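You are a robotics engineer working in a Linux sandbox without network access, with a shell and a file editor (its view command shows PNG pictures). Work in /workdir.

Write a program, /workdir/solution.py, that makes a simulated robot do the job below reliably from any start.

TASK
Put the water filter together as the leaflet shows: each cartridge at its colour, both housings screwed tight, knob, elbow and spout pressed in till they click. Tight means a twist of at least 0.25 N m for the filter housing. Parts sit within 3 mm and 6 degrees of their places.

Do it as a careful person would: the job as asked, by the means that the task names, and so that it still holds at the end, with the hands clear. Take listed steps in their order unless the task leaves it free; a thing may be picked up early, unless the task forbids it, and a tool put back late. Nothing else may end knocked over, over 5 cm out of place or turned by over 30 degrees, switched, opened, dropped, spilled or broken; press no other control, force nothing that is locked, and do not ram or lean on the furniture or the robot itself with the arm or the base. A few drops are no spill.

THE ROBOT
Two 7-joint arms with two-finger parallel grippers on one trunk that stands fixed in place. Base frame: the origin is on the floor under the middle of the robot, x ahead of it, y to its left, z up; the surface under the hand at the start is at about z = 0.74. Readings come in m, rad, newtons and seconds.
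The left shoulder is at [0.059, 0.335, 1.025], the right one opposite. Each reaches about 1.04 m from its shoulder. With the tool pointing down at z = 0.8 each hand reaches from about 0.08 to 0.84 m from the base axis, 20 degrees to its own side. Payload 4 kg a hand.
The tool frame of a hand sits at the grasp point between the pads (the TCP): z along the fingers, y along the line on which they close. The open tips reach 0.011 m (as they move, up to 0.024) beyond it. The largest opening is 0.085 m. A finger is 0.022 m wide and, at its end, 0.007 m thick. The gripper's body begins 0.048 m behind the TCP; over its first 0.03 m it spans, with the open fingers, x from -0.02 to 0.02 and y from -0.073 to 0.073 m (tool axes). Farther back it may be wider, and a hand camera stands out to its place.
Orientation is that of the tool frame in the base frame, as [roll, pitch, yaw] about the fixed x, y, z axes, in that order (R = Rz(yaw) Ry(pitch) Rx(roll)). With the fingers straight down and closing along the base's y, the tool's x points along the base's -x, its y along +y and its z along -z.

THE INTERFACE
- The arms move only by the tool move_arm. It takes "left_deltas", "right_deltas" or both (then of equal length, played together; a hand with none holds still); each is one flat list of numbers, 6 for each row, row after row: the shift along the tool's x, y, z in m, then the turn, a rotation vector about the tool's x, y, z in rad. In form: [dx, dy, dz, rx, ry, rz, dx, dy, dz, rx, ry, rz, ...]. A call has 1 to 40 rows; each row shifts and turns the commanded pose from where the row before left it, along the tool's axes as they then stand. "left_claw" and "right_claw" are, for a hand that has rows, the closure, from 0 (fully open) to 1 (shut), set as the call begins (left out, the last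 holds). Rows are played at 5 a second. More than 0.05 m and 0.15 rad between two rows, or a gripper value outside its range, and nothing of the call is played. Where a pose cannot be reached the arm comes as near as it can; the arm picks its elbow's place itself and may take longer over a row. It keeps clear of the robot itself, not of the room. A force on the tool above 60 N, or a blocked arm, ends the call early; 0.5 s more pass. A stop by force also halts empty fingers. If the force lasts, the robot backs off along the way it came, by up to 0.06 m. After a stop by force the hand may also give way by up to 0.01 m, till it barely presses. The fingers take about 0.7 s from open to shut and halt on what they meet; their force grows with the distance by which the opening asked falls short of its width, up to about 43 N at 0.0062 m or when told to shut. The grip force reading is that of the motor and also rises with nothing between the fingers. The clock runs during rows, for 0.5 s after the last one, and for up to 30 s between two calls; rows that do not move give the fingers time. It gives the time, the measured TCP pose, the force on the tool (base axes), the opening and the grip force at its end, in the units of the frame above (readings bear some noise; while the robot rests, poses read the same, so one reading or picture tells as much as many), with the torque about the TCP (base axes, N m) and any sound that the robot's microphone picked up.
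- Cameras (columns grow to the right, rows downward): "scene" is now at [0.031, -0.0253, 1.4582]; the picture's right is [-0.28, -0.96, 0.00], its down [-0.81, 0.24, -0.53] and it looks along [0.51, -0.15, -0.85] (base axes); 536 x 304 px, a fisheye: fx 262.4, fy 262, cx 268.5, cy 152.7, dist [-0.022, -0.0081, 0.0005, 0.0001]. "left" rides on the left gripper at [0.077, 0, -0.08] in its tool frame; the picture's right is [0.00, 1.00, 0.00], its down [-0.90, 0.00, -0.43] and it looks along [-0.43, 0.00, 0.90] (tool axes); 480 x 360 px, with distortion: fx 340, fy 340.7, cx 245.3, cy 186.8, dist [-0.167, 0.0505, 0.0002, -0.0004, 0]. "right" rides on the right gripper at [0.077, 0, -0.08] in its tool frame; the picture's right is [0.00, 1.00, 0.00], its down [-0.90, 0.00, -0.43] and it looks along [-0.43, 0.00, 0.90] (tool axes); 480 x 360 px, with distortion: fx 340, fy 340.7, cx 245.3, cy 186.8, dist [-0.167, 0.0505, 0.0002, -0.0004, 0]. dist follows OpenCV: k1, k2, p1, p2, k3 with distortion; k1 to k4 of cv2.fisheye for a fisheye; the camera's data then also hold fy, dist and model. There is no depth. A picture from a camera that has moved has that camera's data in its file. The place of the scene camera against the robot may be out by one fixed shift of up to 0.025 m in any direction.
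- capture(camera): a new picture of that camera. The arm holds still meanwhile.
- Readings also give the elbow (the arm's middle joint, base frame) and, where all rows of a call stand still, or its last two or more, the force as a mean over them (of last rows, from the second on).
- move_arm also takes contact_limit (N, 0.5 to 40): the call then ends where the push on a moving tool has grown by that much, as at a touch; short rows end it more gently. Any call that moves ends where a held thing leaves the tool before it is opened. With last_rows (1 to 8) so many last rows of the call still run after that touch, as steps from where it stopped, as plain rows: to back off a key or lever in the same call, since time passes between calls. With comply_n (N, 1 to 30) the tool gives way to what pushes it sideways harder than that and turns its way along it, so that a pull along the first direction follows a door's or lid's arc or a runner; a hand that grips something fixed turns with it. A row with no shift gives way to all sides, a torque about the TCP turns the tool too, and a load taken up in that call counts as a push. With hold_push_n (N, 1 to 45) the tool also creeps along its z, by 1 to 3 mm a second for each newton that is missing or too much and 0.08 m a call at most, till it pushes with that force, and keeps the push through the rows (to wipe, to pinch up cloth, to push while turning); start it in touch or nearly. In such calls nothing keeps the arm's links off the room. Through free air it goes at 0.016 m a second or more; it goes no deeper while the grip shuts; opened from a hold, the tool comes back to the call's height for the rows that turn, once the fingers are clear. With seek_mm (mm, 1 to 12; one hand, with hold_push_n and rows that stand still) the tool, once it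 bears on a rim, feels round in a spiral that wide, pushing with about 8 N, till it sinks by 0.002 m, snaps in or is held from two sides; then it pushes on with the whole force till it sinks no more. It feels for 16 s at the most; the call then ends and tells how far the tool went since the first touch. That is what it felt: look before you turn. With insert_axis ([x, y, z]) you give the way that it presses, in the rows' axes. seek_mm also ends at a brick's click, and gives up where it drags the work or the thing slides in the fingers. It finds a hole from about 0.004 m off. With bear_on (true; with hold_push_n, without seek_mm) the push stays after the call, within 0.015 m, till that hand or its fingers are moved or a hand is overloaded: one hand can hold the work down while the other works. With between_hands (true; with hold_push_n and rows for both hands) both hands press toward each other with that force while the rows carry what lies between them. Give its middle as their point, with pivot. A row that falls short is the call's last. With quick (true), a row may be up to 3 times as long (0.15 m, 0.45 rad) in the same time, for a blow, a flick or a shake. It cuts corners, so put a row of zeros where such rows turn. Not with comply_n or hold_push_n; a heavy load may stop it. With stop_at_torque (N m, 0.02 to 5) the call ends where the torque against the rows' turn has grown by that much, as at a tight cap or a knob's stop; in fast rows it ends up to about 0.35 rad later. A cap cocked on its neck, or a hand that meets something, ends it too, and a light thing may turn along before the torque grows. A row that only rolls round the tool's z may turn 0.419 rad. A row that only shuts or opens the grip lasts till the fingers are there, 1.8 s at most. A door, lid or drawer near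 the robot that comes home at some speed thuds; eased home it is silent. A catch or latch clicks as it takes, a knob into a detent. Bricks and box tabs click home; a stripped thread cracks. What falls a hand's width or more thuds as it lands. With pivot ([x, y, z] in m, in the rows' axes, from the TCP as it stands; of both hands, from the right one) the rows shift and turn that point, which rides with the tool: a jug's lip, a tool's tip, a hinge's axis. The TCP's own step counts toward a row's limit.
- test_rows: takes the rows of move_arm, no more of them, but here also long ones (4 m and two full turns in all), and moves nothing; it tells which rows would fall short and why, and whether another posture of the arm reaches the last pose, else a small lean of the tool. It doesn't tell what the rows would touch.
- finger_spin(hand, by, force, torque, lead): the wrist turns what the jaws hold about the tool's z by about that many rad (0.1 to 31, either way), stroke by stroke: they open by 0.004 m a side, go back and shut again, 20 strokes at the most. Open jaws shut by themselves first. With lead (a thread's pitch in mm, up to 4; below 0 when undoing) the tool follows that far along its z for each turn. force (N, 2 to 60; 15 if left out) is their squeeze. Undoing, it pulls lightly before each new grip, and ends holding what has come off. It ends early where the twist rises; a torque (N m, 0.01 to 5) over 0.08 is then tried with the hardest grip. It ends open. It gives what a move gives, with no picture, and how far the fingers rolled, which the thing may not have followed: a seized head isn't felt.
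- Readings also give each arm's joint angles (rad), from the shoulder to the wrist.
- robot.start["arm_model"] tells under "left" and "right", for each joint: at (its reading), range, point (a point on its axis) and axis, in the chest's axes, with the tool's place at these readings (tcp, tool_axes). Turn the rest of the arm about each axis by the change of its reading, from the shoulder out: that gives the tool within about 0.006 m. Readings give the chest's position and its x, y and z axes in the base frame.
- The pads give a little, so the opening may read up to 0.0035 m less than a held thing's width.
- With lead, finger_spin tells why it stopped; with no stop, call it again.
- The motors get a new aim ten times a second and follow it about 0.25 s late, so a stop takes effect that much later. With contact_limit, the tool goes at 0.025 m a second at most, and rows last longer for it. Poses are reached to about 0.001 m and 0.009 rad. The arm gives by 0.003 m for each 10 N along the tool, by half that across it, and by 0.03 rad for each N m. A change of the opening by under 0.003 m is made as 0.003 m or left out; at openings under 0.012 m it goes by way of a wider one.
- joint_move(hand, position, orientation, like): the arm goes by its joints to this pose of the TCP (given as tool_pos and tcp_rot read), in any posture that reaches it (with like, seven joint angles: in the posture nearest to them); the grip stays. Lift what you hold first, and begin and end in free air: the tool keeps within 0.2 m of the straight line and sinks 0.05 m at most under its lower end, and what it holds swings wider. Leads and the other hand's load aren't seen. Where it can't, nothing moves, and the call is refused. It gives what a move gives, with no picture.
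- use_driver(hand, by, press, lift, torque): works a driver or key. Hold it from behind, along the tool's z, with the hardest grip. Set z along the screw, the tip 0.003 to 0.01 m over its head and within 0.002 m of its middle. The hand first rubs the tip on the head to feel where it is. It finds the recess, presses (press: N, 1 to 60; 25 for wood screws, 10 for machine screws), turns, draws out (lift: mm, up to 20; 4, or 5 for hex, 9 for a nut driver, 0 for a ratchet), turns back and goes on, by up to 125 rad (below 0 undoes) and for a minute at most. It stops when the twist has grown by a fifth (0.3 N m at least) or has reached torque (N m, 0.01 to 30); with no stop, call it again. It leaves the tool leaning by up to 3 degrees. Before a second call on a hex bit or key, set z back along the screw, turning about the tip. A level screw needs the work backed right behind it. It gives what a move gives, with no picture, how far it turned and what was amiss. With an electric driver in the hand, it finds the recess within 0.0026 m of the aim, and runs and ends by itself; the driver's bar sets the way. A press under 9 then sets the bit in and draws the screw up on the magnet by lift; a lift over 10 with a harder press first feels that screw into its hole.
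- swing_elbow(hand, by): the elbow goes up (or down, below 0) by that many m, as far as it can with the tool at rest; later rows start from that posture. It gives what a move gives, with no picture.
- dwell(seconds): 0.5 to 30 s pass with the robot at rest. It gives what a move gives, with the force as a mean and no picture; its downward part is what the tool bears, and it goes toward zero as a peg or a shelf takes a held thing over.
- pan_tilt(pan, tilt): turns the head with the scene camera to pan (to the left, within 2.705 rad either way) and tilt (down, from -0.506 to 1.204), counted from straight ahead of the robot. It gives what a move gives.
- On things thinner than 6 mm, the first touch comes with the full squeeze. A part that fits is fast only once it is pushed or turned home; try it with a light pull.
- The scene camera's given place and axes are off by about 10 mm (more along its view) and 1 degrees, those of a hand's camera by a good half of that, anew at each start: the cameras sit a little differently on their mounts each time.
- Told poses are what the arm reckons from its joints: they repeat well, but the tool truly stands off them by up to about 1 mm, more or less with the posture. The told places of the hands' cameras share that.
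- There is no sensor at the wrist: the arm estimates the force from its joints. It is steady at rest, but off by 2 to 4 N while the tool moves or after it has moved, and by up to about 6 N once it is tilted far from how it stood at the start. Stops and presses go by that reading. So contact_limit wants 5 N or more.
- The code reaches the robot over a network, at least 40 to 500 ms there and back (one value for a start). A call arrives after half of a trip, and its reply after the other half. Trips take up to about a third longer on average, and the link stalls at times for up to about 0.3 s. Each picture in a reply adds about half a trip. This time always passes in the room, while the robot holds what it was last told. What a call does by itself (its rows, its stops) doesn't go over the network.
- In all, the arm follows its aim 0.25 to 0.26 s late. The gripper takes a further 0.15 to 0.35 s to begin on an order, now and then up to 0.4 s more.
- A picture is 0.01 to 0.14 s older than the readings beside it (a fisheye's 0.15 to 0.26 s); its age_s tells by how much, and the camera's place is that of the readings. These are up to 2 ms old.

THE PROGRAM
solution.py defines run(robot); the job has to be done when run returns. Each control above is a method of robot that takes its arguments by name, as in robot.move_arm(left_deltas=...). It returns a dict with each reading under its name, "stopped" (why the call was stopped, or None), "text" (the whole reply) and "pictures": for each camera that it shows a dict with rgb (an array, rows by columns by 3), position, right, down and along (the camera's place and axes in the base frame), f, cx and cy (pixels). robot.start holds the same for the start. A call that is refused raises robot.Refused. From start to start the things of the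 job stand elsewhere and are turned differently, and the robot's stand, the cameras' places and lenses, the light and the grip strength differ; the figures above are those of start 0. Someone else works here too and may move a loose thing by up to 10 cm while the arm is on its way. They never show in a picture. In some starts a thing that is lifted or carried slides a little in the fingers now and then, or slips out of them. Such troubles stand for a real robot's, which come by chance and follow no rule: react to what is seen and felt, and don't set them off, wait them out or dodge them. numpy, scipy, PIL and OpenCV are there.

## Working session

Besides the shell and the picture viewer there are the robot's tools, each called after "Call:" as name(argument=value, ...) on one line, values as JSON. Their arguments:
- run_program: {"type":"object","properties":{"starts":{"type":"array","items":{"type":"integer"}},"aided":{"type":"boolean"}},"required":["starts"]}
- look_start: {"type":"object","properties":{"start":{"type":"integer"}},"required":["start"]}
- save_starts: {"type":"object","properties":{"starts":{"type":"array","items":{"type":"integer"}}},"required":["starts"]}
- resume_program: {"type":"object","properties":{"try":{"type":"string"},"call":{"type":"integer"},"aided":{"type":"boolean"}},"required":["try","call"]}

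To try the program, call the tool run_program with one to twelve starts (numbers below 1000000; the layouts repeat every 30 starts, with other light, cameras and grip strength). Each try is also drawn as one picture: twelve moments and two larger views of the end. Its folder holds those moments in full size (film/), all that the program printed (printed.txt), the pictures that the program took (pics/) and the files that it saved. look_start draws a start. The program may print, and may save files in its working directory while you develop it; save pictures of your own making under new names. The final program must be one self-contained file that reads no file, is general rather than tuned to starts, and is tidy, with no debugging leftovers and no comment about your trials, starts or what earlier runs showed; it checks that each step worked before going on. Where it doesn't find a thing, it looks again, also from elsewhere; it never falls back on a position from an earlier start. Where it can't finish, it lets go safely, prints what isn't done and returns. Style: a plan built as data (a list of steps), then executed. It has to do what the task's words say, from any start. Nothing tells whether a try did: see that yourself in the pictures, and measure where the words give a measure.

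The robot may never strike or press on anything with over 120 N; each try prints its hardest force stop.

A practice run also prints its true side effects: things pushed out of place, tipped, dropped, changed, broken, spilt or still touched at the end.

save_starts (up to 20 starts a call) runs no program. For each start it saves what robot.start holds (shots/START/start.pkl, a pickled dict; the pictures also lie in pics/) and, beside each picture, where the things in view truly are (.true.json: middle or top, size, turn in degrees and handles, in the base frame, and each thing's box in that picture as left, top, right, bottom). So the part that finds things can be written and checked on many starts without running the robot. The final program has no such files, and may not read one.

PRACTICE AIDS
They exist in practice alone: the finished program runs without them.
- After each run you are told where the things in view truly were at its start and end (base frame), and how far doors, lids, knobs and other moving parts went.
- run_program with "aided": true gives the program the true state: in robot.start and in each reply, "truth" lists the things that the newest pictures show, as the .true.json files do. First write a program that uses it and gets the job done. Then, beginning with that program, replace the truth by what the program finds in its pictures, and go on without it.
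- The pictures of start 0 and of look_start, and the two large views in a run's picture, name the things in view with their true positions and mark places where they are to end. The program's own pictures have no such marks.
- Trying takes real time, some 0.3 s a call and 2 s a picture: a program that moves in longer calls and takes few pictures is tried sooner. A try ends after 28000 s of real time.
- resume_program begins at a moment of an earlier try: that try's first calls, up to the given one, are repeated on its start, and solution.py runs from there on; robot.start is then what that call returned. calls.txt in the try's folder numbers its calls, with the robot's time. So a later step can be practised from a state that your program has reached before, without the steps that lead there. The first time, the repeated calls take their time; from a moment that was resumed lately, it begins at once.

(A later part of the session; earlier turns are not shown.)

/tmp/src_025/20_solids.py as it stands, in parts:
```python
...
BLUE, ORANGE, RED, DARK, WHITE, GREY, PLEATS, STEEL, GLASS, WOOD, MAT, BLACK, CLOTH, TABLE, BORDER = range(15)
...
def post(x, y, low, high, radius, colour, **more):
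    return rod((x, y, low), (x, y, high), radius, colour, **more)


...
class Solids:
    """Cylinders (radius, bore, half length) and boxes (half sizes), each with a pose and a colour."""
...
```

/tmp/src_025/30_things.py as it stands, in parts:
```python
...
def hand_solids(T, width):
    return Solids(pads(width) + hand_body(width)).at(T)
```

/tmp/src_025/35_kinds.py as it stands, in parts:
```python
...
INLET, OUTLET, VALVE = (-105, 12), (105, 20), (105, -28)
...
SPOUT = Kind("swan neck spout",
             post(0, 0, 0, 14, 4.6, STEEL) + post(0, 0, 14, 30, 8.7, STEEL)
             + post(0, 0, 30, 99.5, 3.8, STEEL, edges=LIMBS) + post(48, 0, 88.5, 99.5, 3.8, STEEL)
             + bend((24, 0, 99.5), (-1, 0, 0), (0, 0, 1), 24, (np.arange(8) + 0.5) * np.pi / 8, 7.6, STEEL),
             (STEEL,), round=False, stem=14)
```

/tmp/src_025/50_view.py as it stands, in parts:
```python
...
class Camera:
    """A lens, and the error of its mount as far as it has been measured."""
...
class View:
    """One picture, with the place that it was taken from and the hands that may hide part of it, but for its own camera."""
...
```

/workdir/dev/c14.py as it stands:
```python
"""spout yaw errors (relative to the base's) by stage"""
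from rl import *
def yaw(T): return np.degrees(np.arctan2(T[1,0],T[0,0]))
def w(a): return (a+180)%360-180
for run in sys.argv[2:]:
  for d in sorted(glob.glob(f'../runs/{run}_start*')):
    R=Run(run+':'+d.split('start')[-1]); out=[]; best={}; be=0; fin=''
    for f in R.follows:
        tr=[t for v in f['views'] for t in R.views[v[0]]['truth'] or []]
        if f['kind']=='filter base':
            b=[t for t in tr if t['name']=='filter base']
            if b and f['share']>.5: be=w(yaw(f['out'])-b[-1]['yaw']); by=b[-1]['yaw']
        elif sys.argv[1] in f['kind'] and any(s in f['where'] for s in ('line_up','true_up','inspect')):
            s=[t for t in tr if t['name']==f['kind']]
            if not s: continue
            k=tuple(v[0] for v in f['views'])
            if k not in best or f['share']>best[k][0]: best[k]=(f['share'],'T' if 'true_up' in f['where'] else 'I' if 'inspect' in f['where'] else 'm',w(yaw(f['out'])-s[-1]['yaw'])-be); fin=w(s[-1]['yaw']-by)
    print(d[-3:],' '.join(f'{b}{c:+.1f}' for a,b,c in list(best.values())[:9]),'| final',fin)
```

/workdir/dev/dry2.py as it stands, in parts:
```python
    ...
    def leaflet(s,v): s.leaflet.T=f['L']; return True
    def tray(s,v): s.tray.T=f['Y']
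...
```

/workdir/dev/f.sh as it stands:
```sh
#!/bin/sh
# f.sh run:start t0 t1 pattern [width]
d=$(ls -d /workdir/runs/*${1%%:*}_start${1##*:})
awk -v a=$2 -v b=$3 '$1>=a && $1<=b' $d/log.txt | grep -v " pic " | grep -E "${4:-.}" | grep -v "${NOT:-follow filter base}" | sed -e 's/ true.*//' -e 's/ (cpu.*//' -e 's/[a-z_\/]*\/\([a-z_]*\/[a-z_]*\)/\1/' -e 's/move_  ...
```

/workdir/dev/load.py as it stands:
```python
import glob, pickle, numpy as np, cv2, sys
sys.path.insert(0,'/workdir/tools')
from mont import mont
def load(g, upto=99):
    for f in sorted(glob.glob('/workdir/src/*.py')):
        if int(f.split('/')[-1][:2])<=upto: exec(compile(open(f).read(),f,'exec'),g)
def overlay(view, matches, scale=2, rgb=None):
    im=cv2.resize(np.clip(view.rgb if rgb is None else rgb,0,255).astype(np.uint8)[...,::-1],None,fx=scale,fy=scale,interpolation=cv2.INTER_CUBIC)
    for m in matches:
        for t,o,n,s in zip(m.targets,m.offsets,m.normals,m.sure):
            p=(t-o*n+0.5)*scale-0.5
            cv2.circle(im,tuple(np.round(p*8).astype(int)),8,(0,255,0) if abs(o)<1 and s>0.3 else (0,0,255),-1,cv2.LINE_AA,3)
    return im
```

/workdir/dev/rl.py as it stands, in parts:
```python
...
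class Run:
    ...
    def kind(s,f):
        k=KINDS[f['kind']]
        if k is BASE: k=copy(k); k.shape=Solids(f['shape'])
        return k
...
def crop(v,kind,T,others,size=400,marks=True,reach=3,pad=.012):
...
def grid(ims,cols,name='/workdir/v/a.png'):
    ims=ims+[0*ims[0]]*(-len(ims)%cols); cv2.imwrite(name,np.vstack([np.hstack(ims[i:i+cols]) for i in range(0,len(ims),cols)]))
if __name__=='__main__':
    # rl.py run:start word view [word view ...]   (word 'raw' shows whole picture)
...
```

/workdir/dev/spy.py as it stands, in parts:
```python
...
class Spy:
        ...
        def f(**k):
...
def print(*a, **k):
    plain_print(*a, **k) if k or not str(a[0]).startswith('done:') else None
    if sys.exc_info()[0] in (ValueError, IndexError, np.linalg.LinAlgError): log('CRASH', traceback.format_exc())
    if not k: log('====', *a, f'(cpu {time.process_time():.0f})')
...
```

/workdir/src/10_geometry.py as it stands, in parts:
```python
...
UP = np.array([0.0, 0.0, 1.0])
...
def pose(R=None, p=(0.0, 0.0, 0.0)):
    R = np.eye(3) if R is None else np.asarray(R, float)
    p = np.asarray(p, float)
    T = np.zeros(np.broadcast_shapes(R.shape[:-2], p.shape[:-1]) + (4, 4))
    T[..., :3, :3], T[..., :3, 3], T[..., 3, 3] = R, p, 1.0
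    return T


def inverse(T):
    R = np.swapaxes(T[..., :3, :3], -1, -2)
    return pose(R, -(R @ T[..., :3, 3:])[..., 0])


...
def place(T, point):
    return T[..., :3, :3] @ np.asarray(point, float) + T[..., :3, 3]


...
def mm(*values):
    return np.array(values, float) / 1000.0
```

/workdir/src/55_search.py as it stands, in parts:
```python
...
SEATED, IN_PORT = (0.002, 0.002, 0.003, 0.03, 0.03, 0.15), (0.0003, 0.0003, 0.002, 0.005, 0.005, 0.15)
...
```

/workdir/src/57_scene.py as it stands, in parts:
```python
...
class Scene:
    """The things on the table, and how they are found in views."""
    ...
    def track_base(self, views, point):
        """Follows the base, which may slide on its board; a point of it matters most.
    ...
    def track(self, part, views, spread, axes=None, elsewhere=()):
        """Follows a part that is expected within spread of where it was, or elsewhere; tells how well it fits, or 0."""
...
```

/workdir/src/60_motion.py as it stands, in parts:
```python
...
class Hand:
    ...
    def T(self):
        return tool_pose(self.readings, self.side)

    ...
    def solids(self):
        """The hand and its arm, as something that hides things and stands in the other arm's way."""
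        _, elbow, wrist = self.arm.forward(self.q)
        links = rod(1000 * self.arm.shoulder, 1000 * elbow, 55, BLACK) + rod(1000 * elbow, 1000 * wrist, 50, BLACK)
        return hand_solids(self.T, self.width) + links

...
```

Call:
run_program(starts=[318,306,313,319], aided=true)

```text
start 318: the program ran to its end; ended at 1477 s after 707 calls; force stops 0; side effects: none; picture: runs/027_start318/film.png
truly, at the start (base frame, m): sealing ring middle [0.749, -0.265, 0.761], turned 90.0 degrees; pleated cartridge middle [0.61, -0.218, 0.798], turned -122.0 degrees; centring ring middle [0.783, -0.118, 0.756], turned -90.0 degrees; sealing ring middle [0.749, -0.18, 0.761], turned 90.0 degrees; resin cartridge middle [0.681, -0.293, 0.798], turned 130.0 degrees; centring ring middle [0.562, -0.313, 0.755], turned -109.0 degrees; filter housing middle [0.574, 0.165, 0.808], turned 90.0 degrees; filter housing middle [0.574, 0.25, 0.808], turned 90.0 degrees; swan neck spout middle [0.674, 0.2, 0.817], turned 90.0 degrees; inlet elbow middle [0.816, 0.2, 0.752], turned -21.0 degrees; valve knob middle [0.73, 0.251, 0.762], turned -77.0 degrees; water filter leaflet middle [0.398, -0.026, 0.873], turned 92.0 degrees; teal t-shirt middle [0.543, -0.478, 0.776], its own corners (two of the hem, then the upper outer ends) [[0.539, -0.399, 0.745], [0.547, -0.471, 0.745], [0.445, -0.527, 0.745], [0.62, -0.423, 0.745]], the middle of its top edge [0.52, -0.562, 0.749], 21% lying open; ironing tray middle [0.534, -0.475, 0.755], turned 180.0 degrees; filter base middle [0.639, -0.01, 0.784], turned 90.0 degrees; filter parts board middle [0.659, -0.01, 0.754], turned 90.0 degrees
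truly, at the end (base frame, m): pleated cartridge middle [0.629, -0.055, 0.844], turned -137.0 degrees; centring ring middle [0.629, 0.035, 0.884], turned -57.0 degrees; sealing ring middle [0.629, 0.035, 0.786], turned 133.0 degrees; resin cartridge middle [0.629, 0.034, 0.844], turned 119.0 degrees; centring ring middle [0.629, -0.055, 0.884], turned -29.0 degrees; filter housing middle [0.629, -0.055, 0.844], turned 84.0 degrees; filter housing middle [0.629, 0.035, 0.844], turned 93.0 degrees; swan neck spout middle [0.622, 0.117, 0.85], turned 89.0 degrees; inlet elbow middle [0.629, -0.123, 0.808], turned 89.0 degrees; valve knob middle [0.67, 0.095, 0.8], turned -25.0 degrees; teal t-shirt middle [0.543, -0.478, 0.776], its own corners (two of the hem, then the upper outer ends) [[0.539, -0.399, 0.745], [0.547, -0.471, 0.745], [0.445, -0.527, 0.745], [0.62, -0.423, 0.745]], the middle of its top edge [0.52, -0.562, 0.749], 21% lying open; ironing tray middle [0.534, -0.475, 0.755], turned 180.0 degrees
end 1477.2 calls 707 pics 159 cpu 316

start 306: the program ran to its end; ended at 1646 s after 736 calls; force stops 0; side effects: none; picture: runs/027_start306/film.png
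truly, at the start (base frame, m): sealing ring middle [0.749, -0.165, 0.761], turned 90.0 degrees; pleated cartridge middle [0.664, -0.08, 0.798], turned 90.0 degrees; centring ring middle [0.499, -0.217, 0.744], turned 23.0 degrees; sealing ring middle [0.749, -0.08, 0.761], turned 90.0 degrees; resin cartridge middle [0.689, -0.133, 0.798], turned 80.0 degrees; centring ring middle [0.844, -0.195, 0.744], turned -134.0 degrees; filter housing middle [0.574, 0.265, 0.808], turned 90.0 degrees; filter housing middle [0.539, 0.346, 0.777], turned 172.0 degrees; swan neck spout middle [0.674, 0.3, 0.817], turned 90.0 degrees; inlet elbow middle [0.721, 0.259, 0.76], turned -1.0 degrees; valve knob middle [0.823, 0.365, 0.75], turned 1.0 degrees; water filter leaflet middle [0.389, 0.074, 0.873], turned 90.0 degrees; filter base middle [0.639, 0.09, 0.784], turned 90.0 degrees; teal t-shirt middle [0.543, -0.378, 0.776], its own corners (two of the hem, then the upper outer ends) [[0.539, -0.299, 0.745], [0.547, -0.371, 0.745], [0.445, -0.427, 0.745], [0.62, -0.323, 0.745]], the middle of its top edge [0.52, -0.462, 0.749], 21% lying open; ironing tray middle [0.534, -0.375, 0.755], turned 180.0 degrees; filter parts board middle [0.659, 0.09, 0.754], turned 90.0 degrees
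truly, at the end (base frame, m): pleated cartridge middle [0.628, 0.046, 0.844], turned 121.0 degrees; centring ring middle [0.629, 0.135, 0.884], turned 51.0 degrees; resin cartridge middle [0.628, 0.135, 0.844], turned 108.0 degrees; centring ring middle [0.628, 0.045, 0.884], turned -136.0 degrees; filter housing middle [0.628, 0.045, 0.844], turned -8.0 degrees; filter housing middle [0.629, 0.135, 0.844], turned 24.0 degrees; swan neck spout middle [0.621, 0.217, 0.85], turned 90.0 degrees; inlet elbow middle [0.628, -0.023, 0.808], turned 92.0 degrees; valve knob middle [0.669, 0.195, 0.8], turned -62.0 degrees; teal t-shirt middle [0.543, -0.378, 0.776], its own corners (two of the hem, then the upper outer ends) [[0.539, -0.299, 0.745], [0.547, -0.371, 0.745], [0.445, -0.427, 0.745], [0.62, -0.323, 0.745]], the middle of its top edge [0.52, -0.462, 0.749], 21% lying open; ironing tray middle [0.534, -0.375, 0.755], turned 180.0 degrees
sealing ring round the white boss: the sealing ring slipped out of the fingers
centring ring on the resin cartridge: the left hand closed to 0 mm, not to 42 mm
spout clicked into the chrome port: the left hand closed to 16 mm, not to 8 mm
end 1646.4 calls 736 pics 158 cpu 363

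start 313: the program ran to its end; ended at 1454 s after 681 calls; force stops 0; side effects: none; picture: runs/027_start313/film.png
truly, at the start (base frame, m): sealing ring middle [0.749, -0.315, 0.761], turned 90.0 degrees; pleated cartridge middle [0.674, -0.249, 0.798], turned -151.0 degrees; centring ring middle [0.823, -0.392, 0.744], turned 103.0 degrees; sealing ring middle [0.749, -0.23, 0.761], turned 90.0 degrees; resin cartridge middle [0.616, -0.303, 0.798], turned -72.0 degrees; centring ring middle [0.557, -0.298, 0.756], turned -77.0 degrees; filter housing middle [0.574, 0.115, 0.808], turned 90.0 degrees; filter housing middle [0.532, 0.191, 0.776], turned 55.0 degrees; swan neck spout middle [0.674, 0.15, 0.817], turned 90.0 degrees; inlet elbow middle [0.825, 0.115, 0.748], turned 127.0 degrees; valve knob middle [0.723, 0.214, 0.762], turned 58.0 degrees; water filter leaflet middle [0.394, -0.06, 0.873], turned 90.0 degrees; filter base middle [0.639, -0.06, 0.784], turned 90.0 degrees; filter parts board middle [0.659, -0.06, 0.754], turned 90.0 degrees; teal t-shirt middle [0.543, -0.528, 0.776], its own corners (two of the hem, then the upper outer ends) [[0.539, -0.449, 0.745], [0.547, -0.521, 0.745], [0.445, -0.577, 0.745], [0.62, -0.473, 0.745]], the middle of its top edge [0.52, -0.612, 0.749], 21% lying open; ironing tray middle [0.534, -0.525, 0.755], turned 180.0 degrees
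truly, at the end (base frame, m): pleated cartridge middle [0.627, -0.103, 0.844], turned -140.0 degrees; centring ring middle [0.627, -0.104, 0.884], turned 99.0 degrees; resin cartridge middle [0.628, -0.012, 0.844], turned -94.0 degrees; centring ring middle [0.629, -0.013, 0.884], turned -27.0 degrees; filter housing middle [0.627, -0.103, 0.844], turned 60.0 degrees; filter housing middle [0.628, -0.013, 0.844], turned 71.0 degrees; swan neck spout middle [0.621, 0.069, 0.85], turned 89.0 degrees; inlet elbow middle [0.627, -0.171, 0.808], turned 91.0 degrees; valve knob middle [0.668, 0.047, 0.8], turned 87.0 degrees; teal t-shirt middle [0.543, -0.528, 0.776], its own corners (two of the hem, then the upper outer ends) [[0.539, -0.449, 0.745], [0.547, -0.521, 0.745], [0.445, -0.577, 0.745], [0.62, -0.473, 0.745]], the middle of its top edge [0.52, -0.612, 0.749], 21% lying open; ironing tray middle [0.534, -0.525, 0.755], turned 180.0 degrees
elbow clicked into the blue port: the left hand met something on its way to the inlet elbow
end 1454.4 calls 681 pics 147 cpu 296

start 319: the program ran to its end; ended at 1348 s after 658 calls; force stops 0; side effects: none; picture: runs/027_start319/film.png
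truly, at the start (base frame, m): sealing ring middle [0.749, -0.265, 0.761], turned 90.0 degrees; pleated cartridge middle [0.606, -0.222, 0.798], turned 5.0 degrees; centring ring middle [0.819, -0.345, 0.744], turned 109.0 degrees; sealing ring middle [0.749, -0.18, 0.761], turned 90.0 degrees; resin cartridge middle [0.613, -0.278, 0.798], turned -159.0 degrees; centring ring middle [0.863, -0.1, 0.744], turned 153.0 degrees; filter housing middle [0.574, 0.165, 0.808], turned 90.0 degrees; filter housing middle [0.476, 0.234, 0.767], turned -156.0 degrees; swan neck spout middle [0.674, 0.2, 0.817], turned 90.0 degrees; inlet elbow middle [0.713, 0.189, 0.76], turned 76.0 degrees; valve knob middle [0.775, 0.233, 0.762], turned 13.0 degrees; water filter leaflet middle [0.392, -0.019, 0.873], turned 92.0 degrees; teal t-shirt middle [0.543, -0.478, 0.776], its own corners (two of the hem, then the upper outer ends) [[0.539, -0.399, 0.745], [0.547, -0.471, 0.745], [0.445, -0.527, 0.745], [0.62, -0.423, 0.745]], the middle of its top edge [0.52, -0.562, 0.749], 21% lying open; ironing tray middle [0.534, -0.475, 0.755], turned 180.0 degrees; filter base middle [0.639, -0.01, 0.784], turned 90.0 degrees; filter parts board middle [0.659, -0.01, 0.754], turned 90.0 degrees
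truly, at the end (base frame, m): pleated cartridge middle [0.627, -0.053, 0.844], turned 59.0 degrees; centring ring middle [0.627, -0.053, 0.884], turned 123.0 degrees; sealing ring middle [0.627, 0.037, 0.786], turned 121.0 degrees; resin cartridge middle [0.627, 0.036, 0.844], turned -104.0 degrees; centring ring middle [0.627, 0.036, 0.884], turned 146.0 degrees; filter housing middle [0.627, -0.053, 0.844], turned 58.0 degrees; filter housing middle [0.628, 0.037, 0.844], turned 131.0 degrees; swan neck spout middle [0.619, 0.118, 0.85], turned 92.0 degrees; inlet elbow middle [0.627, -0.121, 0.808], turned 91.0 degrees; valve knob middle [0.668, 0.096, 0.8], turned -43.0 degrees; teal t-shirt middle [0.543, -0.478, 0.776], its own corners (two of the hem, then the upper outer ends) [[0.539, -0.399, 0.745], [0.547, -0.471, 0.745], [0.445, -0.527, 0.745], [0.62, -0.423, 0.745]], the middle of its top edge [0.52, -0.562, 0.749], 21% lying open; ironing tray middle [0.534, -0.475, 0.755], turned 180.0 degrees
elbow clicked into the blue port: the left hand met something on its way to the inlet elbow
end 1348.1 calls 658 pics 143 cpu 272
```

```bash
cd /workdir/dev; export OMP_NUM_THREADS=1 OPENBLAS_NUM_THREADS=1; python3 c14.py swan 027; t=$(grep "==== done: elbow" ../runs/027_start318/log.txt | awk '{print $1}'); M='s/xxx//' ./f.sh 027:318 $t 2000 "" 150 | grep -v "joint" | tail -42; tail -75 ../runs/026_start318/calls.txt | awk '{printf "%s:%s:%s ", $1,$2,substr($4,1,1)}'; echo; ls ../runs/026_start318/pics/*.png | sort -V | tail -16 | xargs -n1 basename | tr '\n' ' '
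```

```text
306 m+0.9 m+0.8 m+0.6 T+0.9 I-0.5 I+0.6 | final 0.0
313 m+3.4 m+2.1 T-0.1 I+0.3 I+1.3 | final -1.0
318 m-0.8 m-0.8 m-1.4 T+0.1 I-0.4 I+0.8 | final -1.0
319 m+3.7 m+2.6 T+1.2 I-0.5 I-0.2 | final 2.0
1384.6 # 656 slide R 3 | p 189.0 -22.7 156.1 | F 0.6 -0.3 -1.6 | M 0.14 -0.01 -0.18 | w 8.2 g55 
1394.8 swan neck spout mg [148, 149] share 0.82 n 203 moved 0.5 -2.0 -0.8 3.2deg ERR -0.0 -2.5 -0.7 tilt 2.4/0 yaw -0.8
1401.6 # 661 feel R 8 c8 | p 106.1 32.6 122.4 | F 1.8 -1.5 0.5 | M 0.31 0.40 -0.09 | w 8.2 g56 
1401.6 swan neck spout mg [150, 151] share 0.79 n 169 moved -1.1 0.0 0.7 1.1deg ERR -0.5 -2.1 0.5 tilt 1.0/2 yaw -0.8
1406.8 # 664 feel R 1 c8 | p 106.7 30.9 121.7 | F -0.4 -1.2 0.2 | M 0.30 0.12 -0.13 | w 8.2 g55 
1406.8 swan neck spout mg [152, 153] share 0.80 n 172 moved 0.3 0.2 -0.5 0.3deg ERR -0.5 -1.9 0.4 tilt 0.3/2 yaw -1.5
1412.4 # 667 feel R 1 c8 | p 105.8 32.0 121.1 | F 0.3 1.0 -1.6 | M -0.01 0.05 -0.19 | w 8.2 g56 
1416.8 swan neck spout true_up [154] share 0.94 n 46 moved 1.8 -0.2 1.1 1.4deg ERR 0.8 -2.0 -0.3 tilt 0.8/2 yaw 0.1
1416.8 swan neck spout true_up [154] share 0.49 n 28 moved 0.3 2.8 -2.9 3.7deg ERR 7.0 -0.3 -5.0 tilt 2.5/2 yaw -20.9
1416.8 swan neck spout true_up [154] share 0.66 n 43 moved 1.5 -2.0 1.2 4.8deg ERR 2.5 -3.8 0.7 tilt 2.2/2 yaw -5.2
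1416.8 swan neck spout true_up [154] share 0.85 n 38 moved 2.7 0.3 1.0 6.6deg ERR 1.3 -1.4 -0.2 tilt 0.2/2 yaw 0.9
1416.8 swan neck spout true_up [154] share 0.47 n 32 moved 3.8 -2.2 0.4 17.8deg ERR 3.5 -3.9 -0.6 tilt 0.7/2 yaw -1.6
1419.2 # 671
1420.7 # 672 feel R 4 c8 | p 106.4 30.7 107.0 | F 1.1 -1.0 -1.6 | M 0.30 -0.07 -0.14 | w 8.2 g56 
1422.0 # 673 let_go/jaws R 1 right_claw=0.79 | p 106.4 30.7 107.0 | F 0.5 -1.5 -1.5 | M 0.30 -0.07 -0.14 | w 17.3 g0 
1422.9 # 674 insert/let_go R 1 | p 106.4 30.7 107.0 | F 0.4 -1.3 -1.5 | M 0.29 -0.07 -0.15 | w 17.3 g0 
1424.5 # 675 feel R 5 c8 | p 106.7 45.8 125.2 | F 2.1 -3.4 -2.5 | M 0.41 -0.10 0.01 | w 17.3 g0 
1425.6 # 676 slide R 2 | p 105.8 77.8 165.6 | F 1.2 -1.3 -1.4 | M 0.11 0.09 0.08 | w 17.3 g0 
1426.9 swan neck spout inspect [155, 156] share 0.88 n 141 moved -0.8 0.4 -3.7 0.9deg ERR 0.3 -0.5 -2.1 tilt 0.3/0 yaw -0.6
1426.9 swan neck spout inspect [155, 156] share 0.89 n 142 moved -0.2 0.4 -0.5 0.7deg ERR 0.3 -0.5 -2.0 tilt 0.3/0 yaw -0.7
1436.2 # 681 reach_over/jaws R 1 right_claw=0.72 | p 107.0 77.8 165.9 | F 1.4 -0.5 -2.1 | M -0.01 -0.09 0.06 | w 23.1 g0 
1442.3 # 684 feel R 13 c8 | p 104.8 30.3 104.7 | F -1.5 -0.8 -0.7 | M 0.15 -0.21 -0.22 | w 23.1 g0 
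1443.8 # 685 swivel/shut R 1 right_claw=1 | p 105.4 31.1 104.5 | F -0.9 -1.5 -1.7 | M 0.48 -0.20 0.32 | w 8.2 g56 
1444.9 # 686 push_home/swivel R 2 | p 105.2 31.2 104.6 | F -1.0 -0.3 -0.7 | M 0.44 -0.02 0.25 | w 8.2 g56 
1445.8 # 687 swivel/push R 1 | p 105.3 31.1 104.5 | F -1.3 -1.6 1.9 | M 0.40 0.02 0.25 | w 8.2 g56 
1446.6 # 688 swivel/push R 1 | p 105.3 31.1 104.4 | F -1.6 -1.0 3.0 | M 0.42 0.06 0.27 | w 8.2 g56 
1447.5 # 689 swivel/push R 1 | p 105.4 30.9 104.4 | F -2.0 -2.4 5.8 | M 0.33 0.11 0.23 | w 8.2 g56 
1448.4 # 690 swivel/push R 1 | p 105.5 30.9 104.3 | F -2.8 -3.0 7.1 | M 0.33 0.13 0.24 | w 8.2 g55 
1449.2 # 691 swivel/push R 1 | p 105.6 30.9 104.3 | F -3.1 -3.3 8.2 | M 0.32 0.14 0.24 | w 8.2 g56 
1450.1 # 692 swivel/push R 1 | p 105.6 30.9 104.3 | F -2.3 -2.1 10.2 | M 0.33 0.19 0.25 | w 8.2 g56 
1451.0 # 693 swivel/push R 1 | p 105.6 30.9 104.2 | F -2.6 -2.3 11.3 | M 0.31 0.17 0.26 | w 8.2 g56 
1451.8 # 694 swivel/push R 1 | p 105.6 30.9 104.1 | F -3.7 -3.0 13.7 | M 0.33 0.17 0.23 | w 8.2 g56 
1452.7 # 695 swivel/push R 1 | p 105.7 30.9 104.1 | F -4.4 -3.5 14.9 | M 0.33 0.16 0.24 | w 8.2 g56 
1453.6 # 696 swivel/push R 1 | p 106.1 31.1 103.7 | F -3.9 -3.4 16.5 | M 0.42 0.02 0.24 | w 8.2 g56 
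1454.5 # 697 swivel/push R 1 | p 106.0 31.1 103.7 | F -4.4 -3.7 18.0 | M 0.44 -0.01 0.20 | w 8.2 g56 
1455.4 # 698 swivel/push R 1 | p 105.9 31.0 103.0 | F -4.2 -4.3 19.9 | M 0.39 0.21 0.32 | w 8.2 g56 HEARD snap
1456.2 # 699 swivel/push R 1 | p 105.9 30.8 103.1 | F -1.3 -2.2 1.5 | M 0.54 0 0.30 | w 8.2 g56 
1457.5 # 700 swivel/jaws R 1 right_claw=0.72 | p 105.2 30.6 102.2 | F 1.2 -2.8 -0.6 | M 0.36 0.07 0.28 | w 23.1 g0 
1458.8 # 701 slide R 3 | p 105.3 69.9 150.3 | F 1.6 -1.3 -2.4 | M 0.34 0.02 -0.13 | w 23.1 g0 
1461.8 swan neck spout inspect [158, 159] share 0.83 n 140 moved 0.3 0.1 -0.6 0.3deg ERR -0.7 -1.2 -1.3 tilt 0.1/0 yaw 0.4
1461.8 swan neck spout inspect [158, 159] share 0.83 n 143 moved 0.1 0.4 -1.8 0.5deg ERR -0.7 -1.2 -1.9 tilt 0.2/0 yaw 0.5
1461.8 ==== done: spout clicked into the chrome port
619:1287.8:m 620:1288.7:m 621:1289.6:m 622:1290.4:m 623:1291.3:m 624:1292.6:m 625:1294.8:j 626:1295.1:c 627:1295.4:c 628:1305.0:j 629:1306.5:m 630:1310.6:j 631:1312.8:j 632:1313.0:c 633:1316.8:m 634:1317.0:c 635:1319.6:m 636:1321.1:m 637:1322.5:m 638:1325.8:j 639:1332.8:j 640:1333.0:c 641:1333.2:c 642:1339.7:m 643:1339.9:c 644:1340.2:c 645:1344.6:m 646:1347.1:j 647:1349.9:j 648:1350.1:c 649:1353.0:m 650:1353.2:c 651:1356.2:m 652:1356.4:c 653:1358.6:m 654:1360.0:m 655:1369.5:m 656:1370.4:m 657:1372.4:m 658:1373.3:m 659:1375.0:m 660:1376.0:m 661:1378.5:j 662:1380.1:j 663:1380.3:c 664:1380.5:c 665:1389.5:j 666:1390.6:m 667:1392.2:j 668:1392.4:c 669:1397.5:m 670:1398.9:m 671:1400.0:m 672:1400.9:m 673:1401.8:m 674:1402.6:m 675:1403.5:m 676:1404.4:m 677:1405.2:m 678:1406.1:m 679:1407.0:m 680:1407.8:m 681:1408.7:m 682:1409.5:m 683:1410.4:m 684:1411.3:m 685:1412.6:m 686:1413.8:m 687:1417.5:j 688:1417.7:c 689:1418.0:c 690:1426.0:j 691:1427.7:j 692:1430.2:j 693:1432.7:j 
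679_right.png 680_left.png 685_right.png 687_right.png 693_right.png 694_left.png 696_right.png 697_left.png 701_left.png 703_left.png 706_left.png 717_right.png 718_left.png 722_right.png 742_right.png 743_left.png 
```

```bash
cd /workdir/dev; export OMP_NUM_THREADS=1 OPENBLAS_NUM_THREADS=1; cat > c29.py <<'EOF'
from rl import *
def load_view(d,name,cor):
    j=json.load(open(f'{d}/pics/{name}.json')); j['rgb']=cv2.imread(f'{d}/pics/{name}.png')[...,::-1]
    cam=Camera(j); cam.correction=cor[name.split('_')[1]]; v=View(cam,j,post(0,0,0,1,1,BLACK)); v.raw=j['rgb']; v.number=name; return v
if __name__=='__main__':
    R=Run('027:318'); d='/workdir/runs/026_start318'; ims=[]
    for n in '697_left 701_left 703_left 706_left 717_right 718_left 742_right 743_left'.split():
        v=load_view(d,n,R.scene['cor']); im=cv2.resize(v.raw[...,::-1],(400,300)); cv2.putText(im,n,(4,16),0,.5,(0,255,255),1); ims.append(im); print(n,(place(inverse(R.scene['B']),v.eye)*1000).round())
    grid(ims,4)
EOF
python3 c29.py
```

```text
697_left [288. -55. 194.]
701_left [188.  19. 363.]
703_left [188.  19. 363.]
706_left [188.  19. 362.]
717_right [178. 162. 189.]
718_left [236.  16. 320.]
742_right [151. 168. 159.]
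743_left [189.  19. 344.]
```

View /workdir/v/a.png

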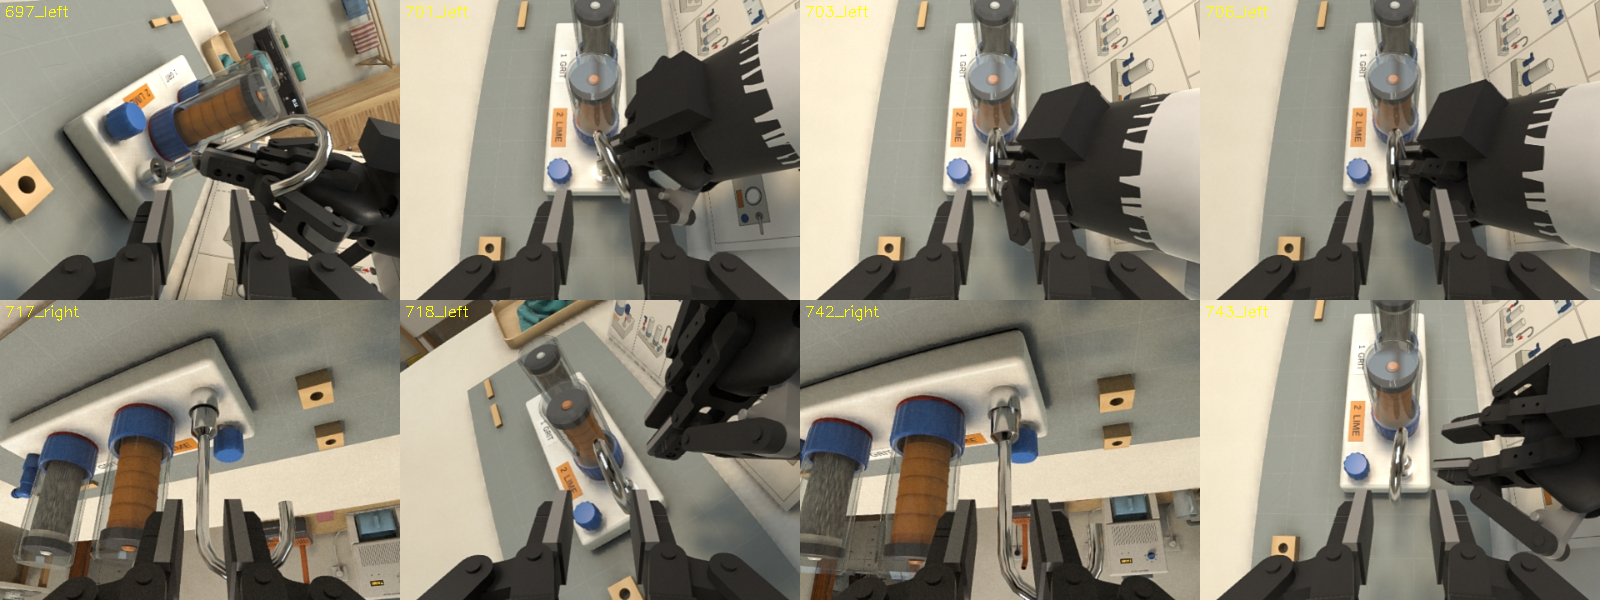

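```bash
cd /workdir/dev; export OMP_NUM_THREADS=1 OPENBLAS_NUM_THREADS=1; cat > c30.py <<'EOF'
from c29 import *
R=Run('027:318'); d='/workdir/runs/026_start318'; cor=R.scene['cor']
mount={r['side']:inverse(r['tool'])@r['told'] for r in R.views.values()}
S=Scene(np.random.default_rng(0)); S.base.T,S.board.T,S.leaflet.T,S.tray.T=(R.scene[k] for k in 'BDLY')
shape=[f for f in R.follows if f['kind']=='filter base'][-1]['shape']; S.base.kind.shape=Solids(shape)
part=next(p for p in S.parts if p.kind is SPOUT); S.parts=[part]; ims=[]
for names,widths in ((('717_right','718_left'),(.0173,.035)),(('742_right','743_left'),(.023,.035))):
    V=[load_view(d,n,cor) for n in names]
    hands=[i for v,w in zip(V,widths) for i in hand_solids(v.told@inverse(mount[v.number.split('_')[1]]),w)]
    for v in V: v.hands=[i for i in hands if np.linalg.norm(i[0][:3,3]-v.told[:3,3])>.045]
    V=S.track_base(V,mm(*OUTLET,46)+SPOUT.heart[2]*UP); seat=S.base.T@pose(p=mm(*OUTLET,46))
    for use in (V,V[:1],V[1:]):
        part.T=seat; sh=S.track(part,use,SEATED); D=inverse(seat)@part.T
        print([v.number for v in use],'share %.2f'%sh,'yaw %.1f'%np.degrees(np.arctan2(D[1,0],D[0,0])),'p',(D[:3,3]*1000).round(1),'tilt',np.degrees(D[:2,2]).round(1),'base yaw %.1f'%np.degrees(np.arctan2(S.base.T[1,0],S.base.T[0,0])))
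        if len(use)==2: ims+=[crop(v,SPOUT,part.T,S.solids(part,S.tray)) for v in V]
grid(ims,4)
EOF
python3 c30.py
```

```text
['717_right', '718_left'] share 0.88 yaw -2.3 p [-0.5 -0.5  0.2] tilt [0.1 0.3] base yaw 89.4
['717_right'] share 0.92 yaw -2.5 p [-0.6 -1.   0.3] tilt [0.3 0.8] base yaw 89.4
['718_left'] share 0.84 yaw -1.6 p [-0.9 -0.6  1.3] tilt [0.7 0.3] base yaw 89.4
['742_right', '743_left'] share 0.87 yaw -5.8 p [-1.  -2.8 -1.2] tilt [0.2 1.3] base yaw 89.4
['742_right'] share 0.93 yaw 4.0 p [-0.9 -2.2 -1.5] tilt [-0.1  0.2] base yaw 89.4
['743_left'] share 0.81 yaw -6.8 p [-2.9 -3.8  1.8] tilt [-0.7  2.4] base yaw 89.4
```

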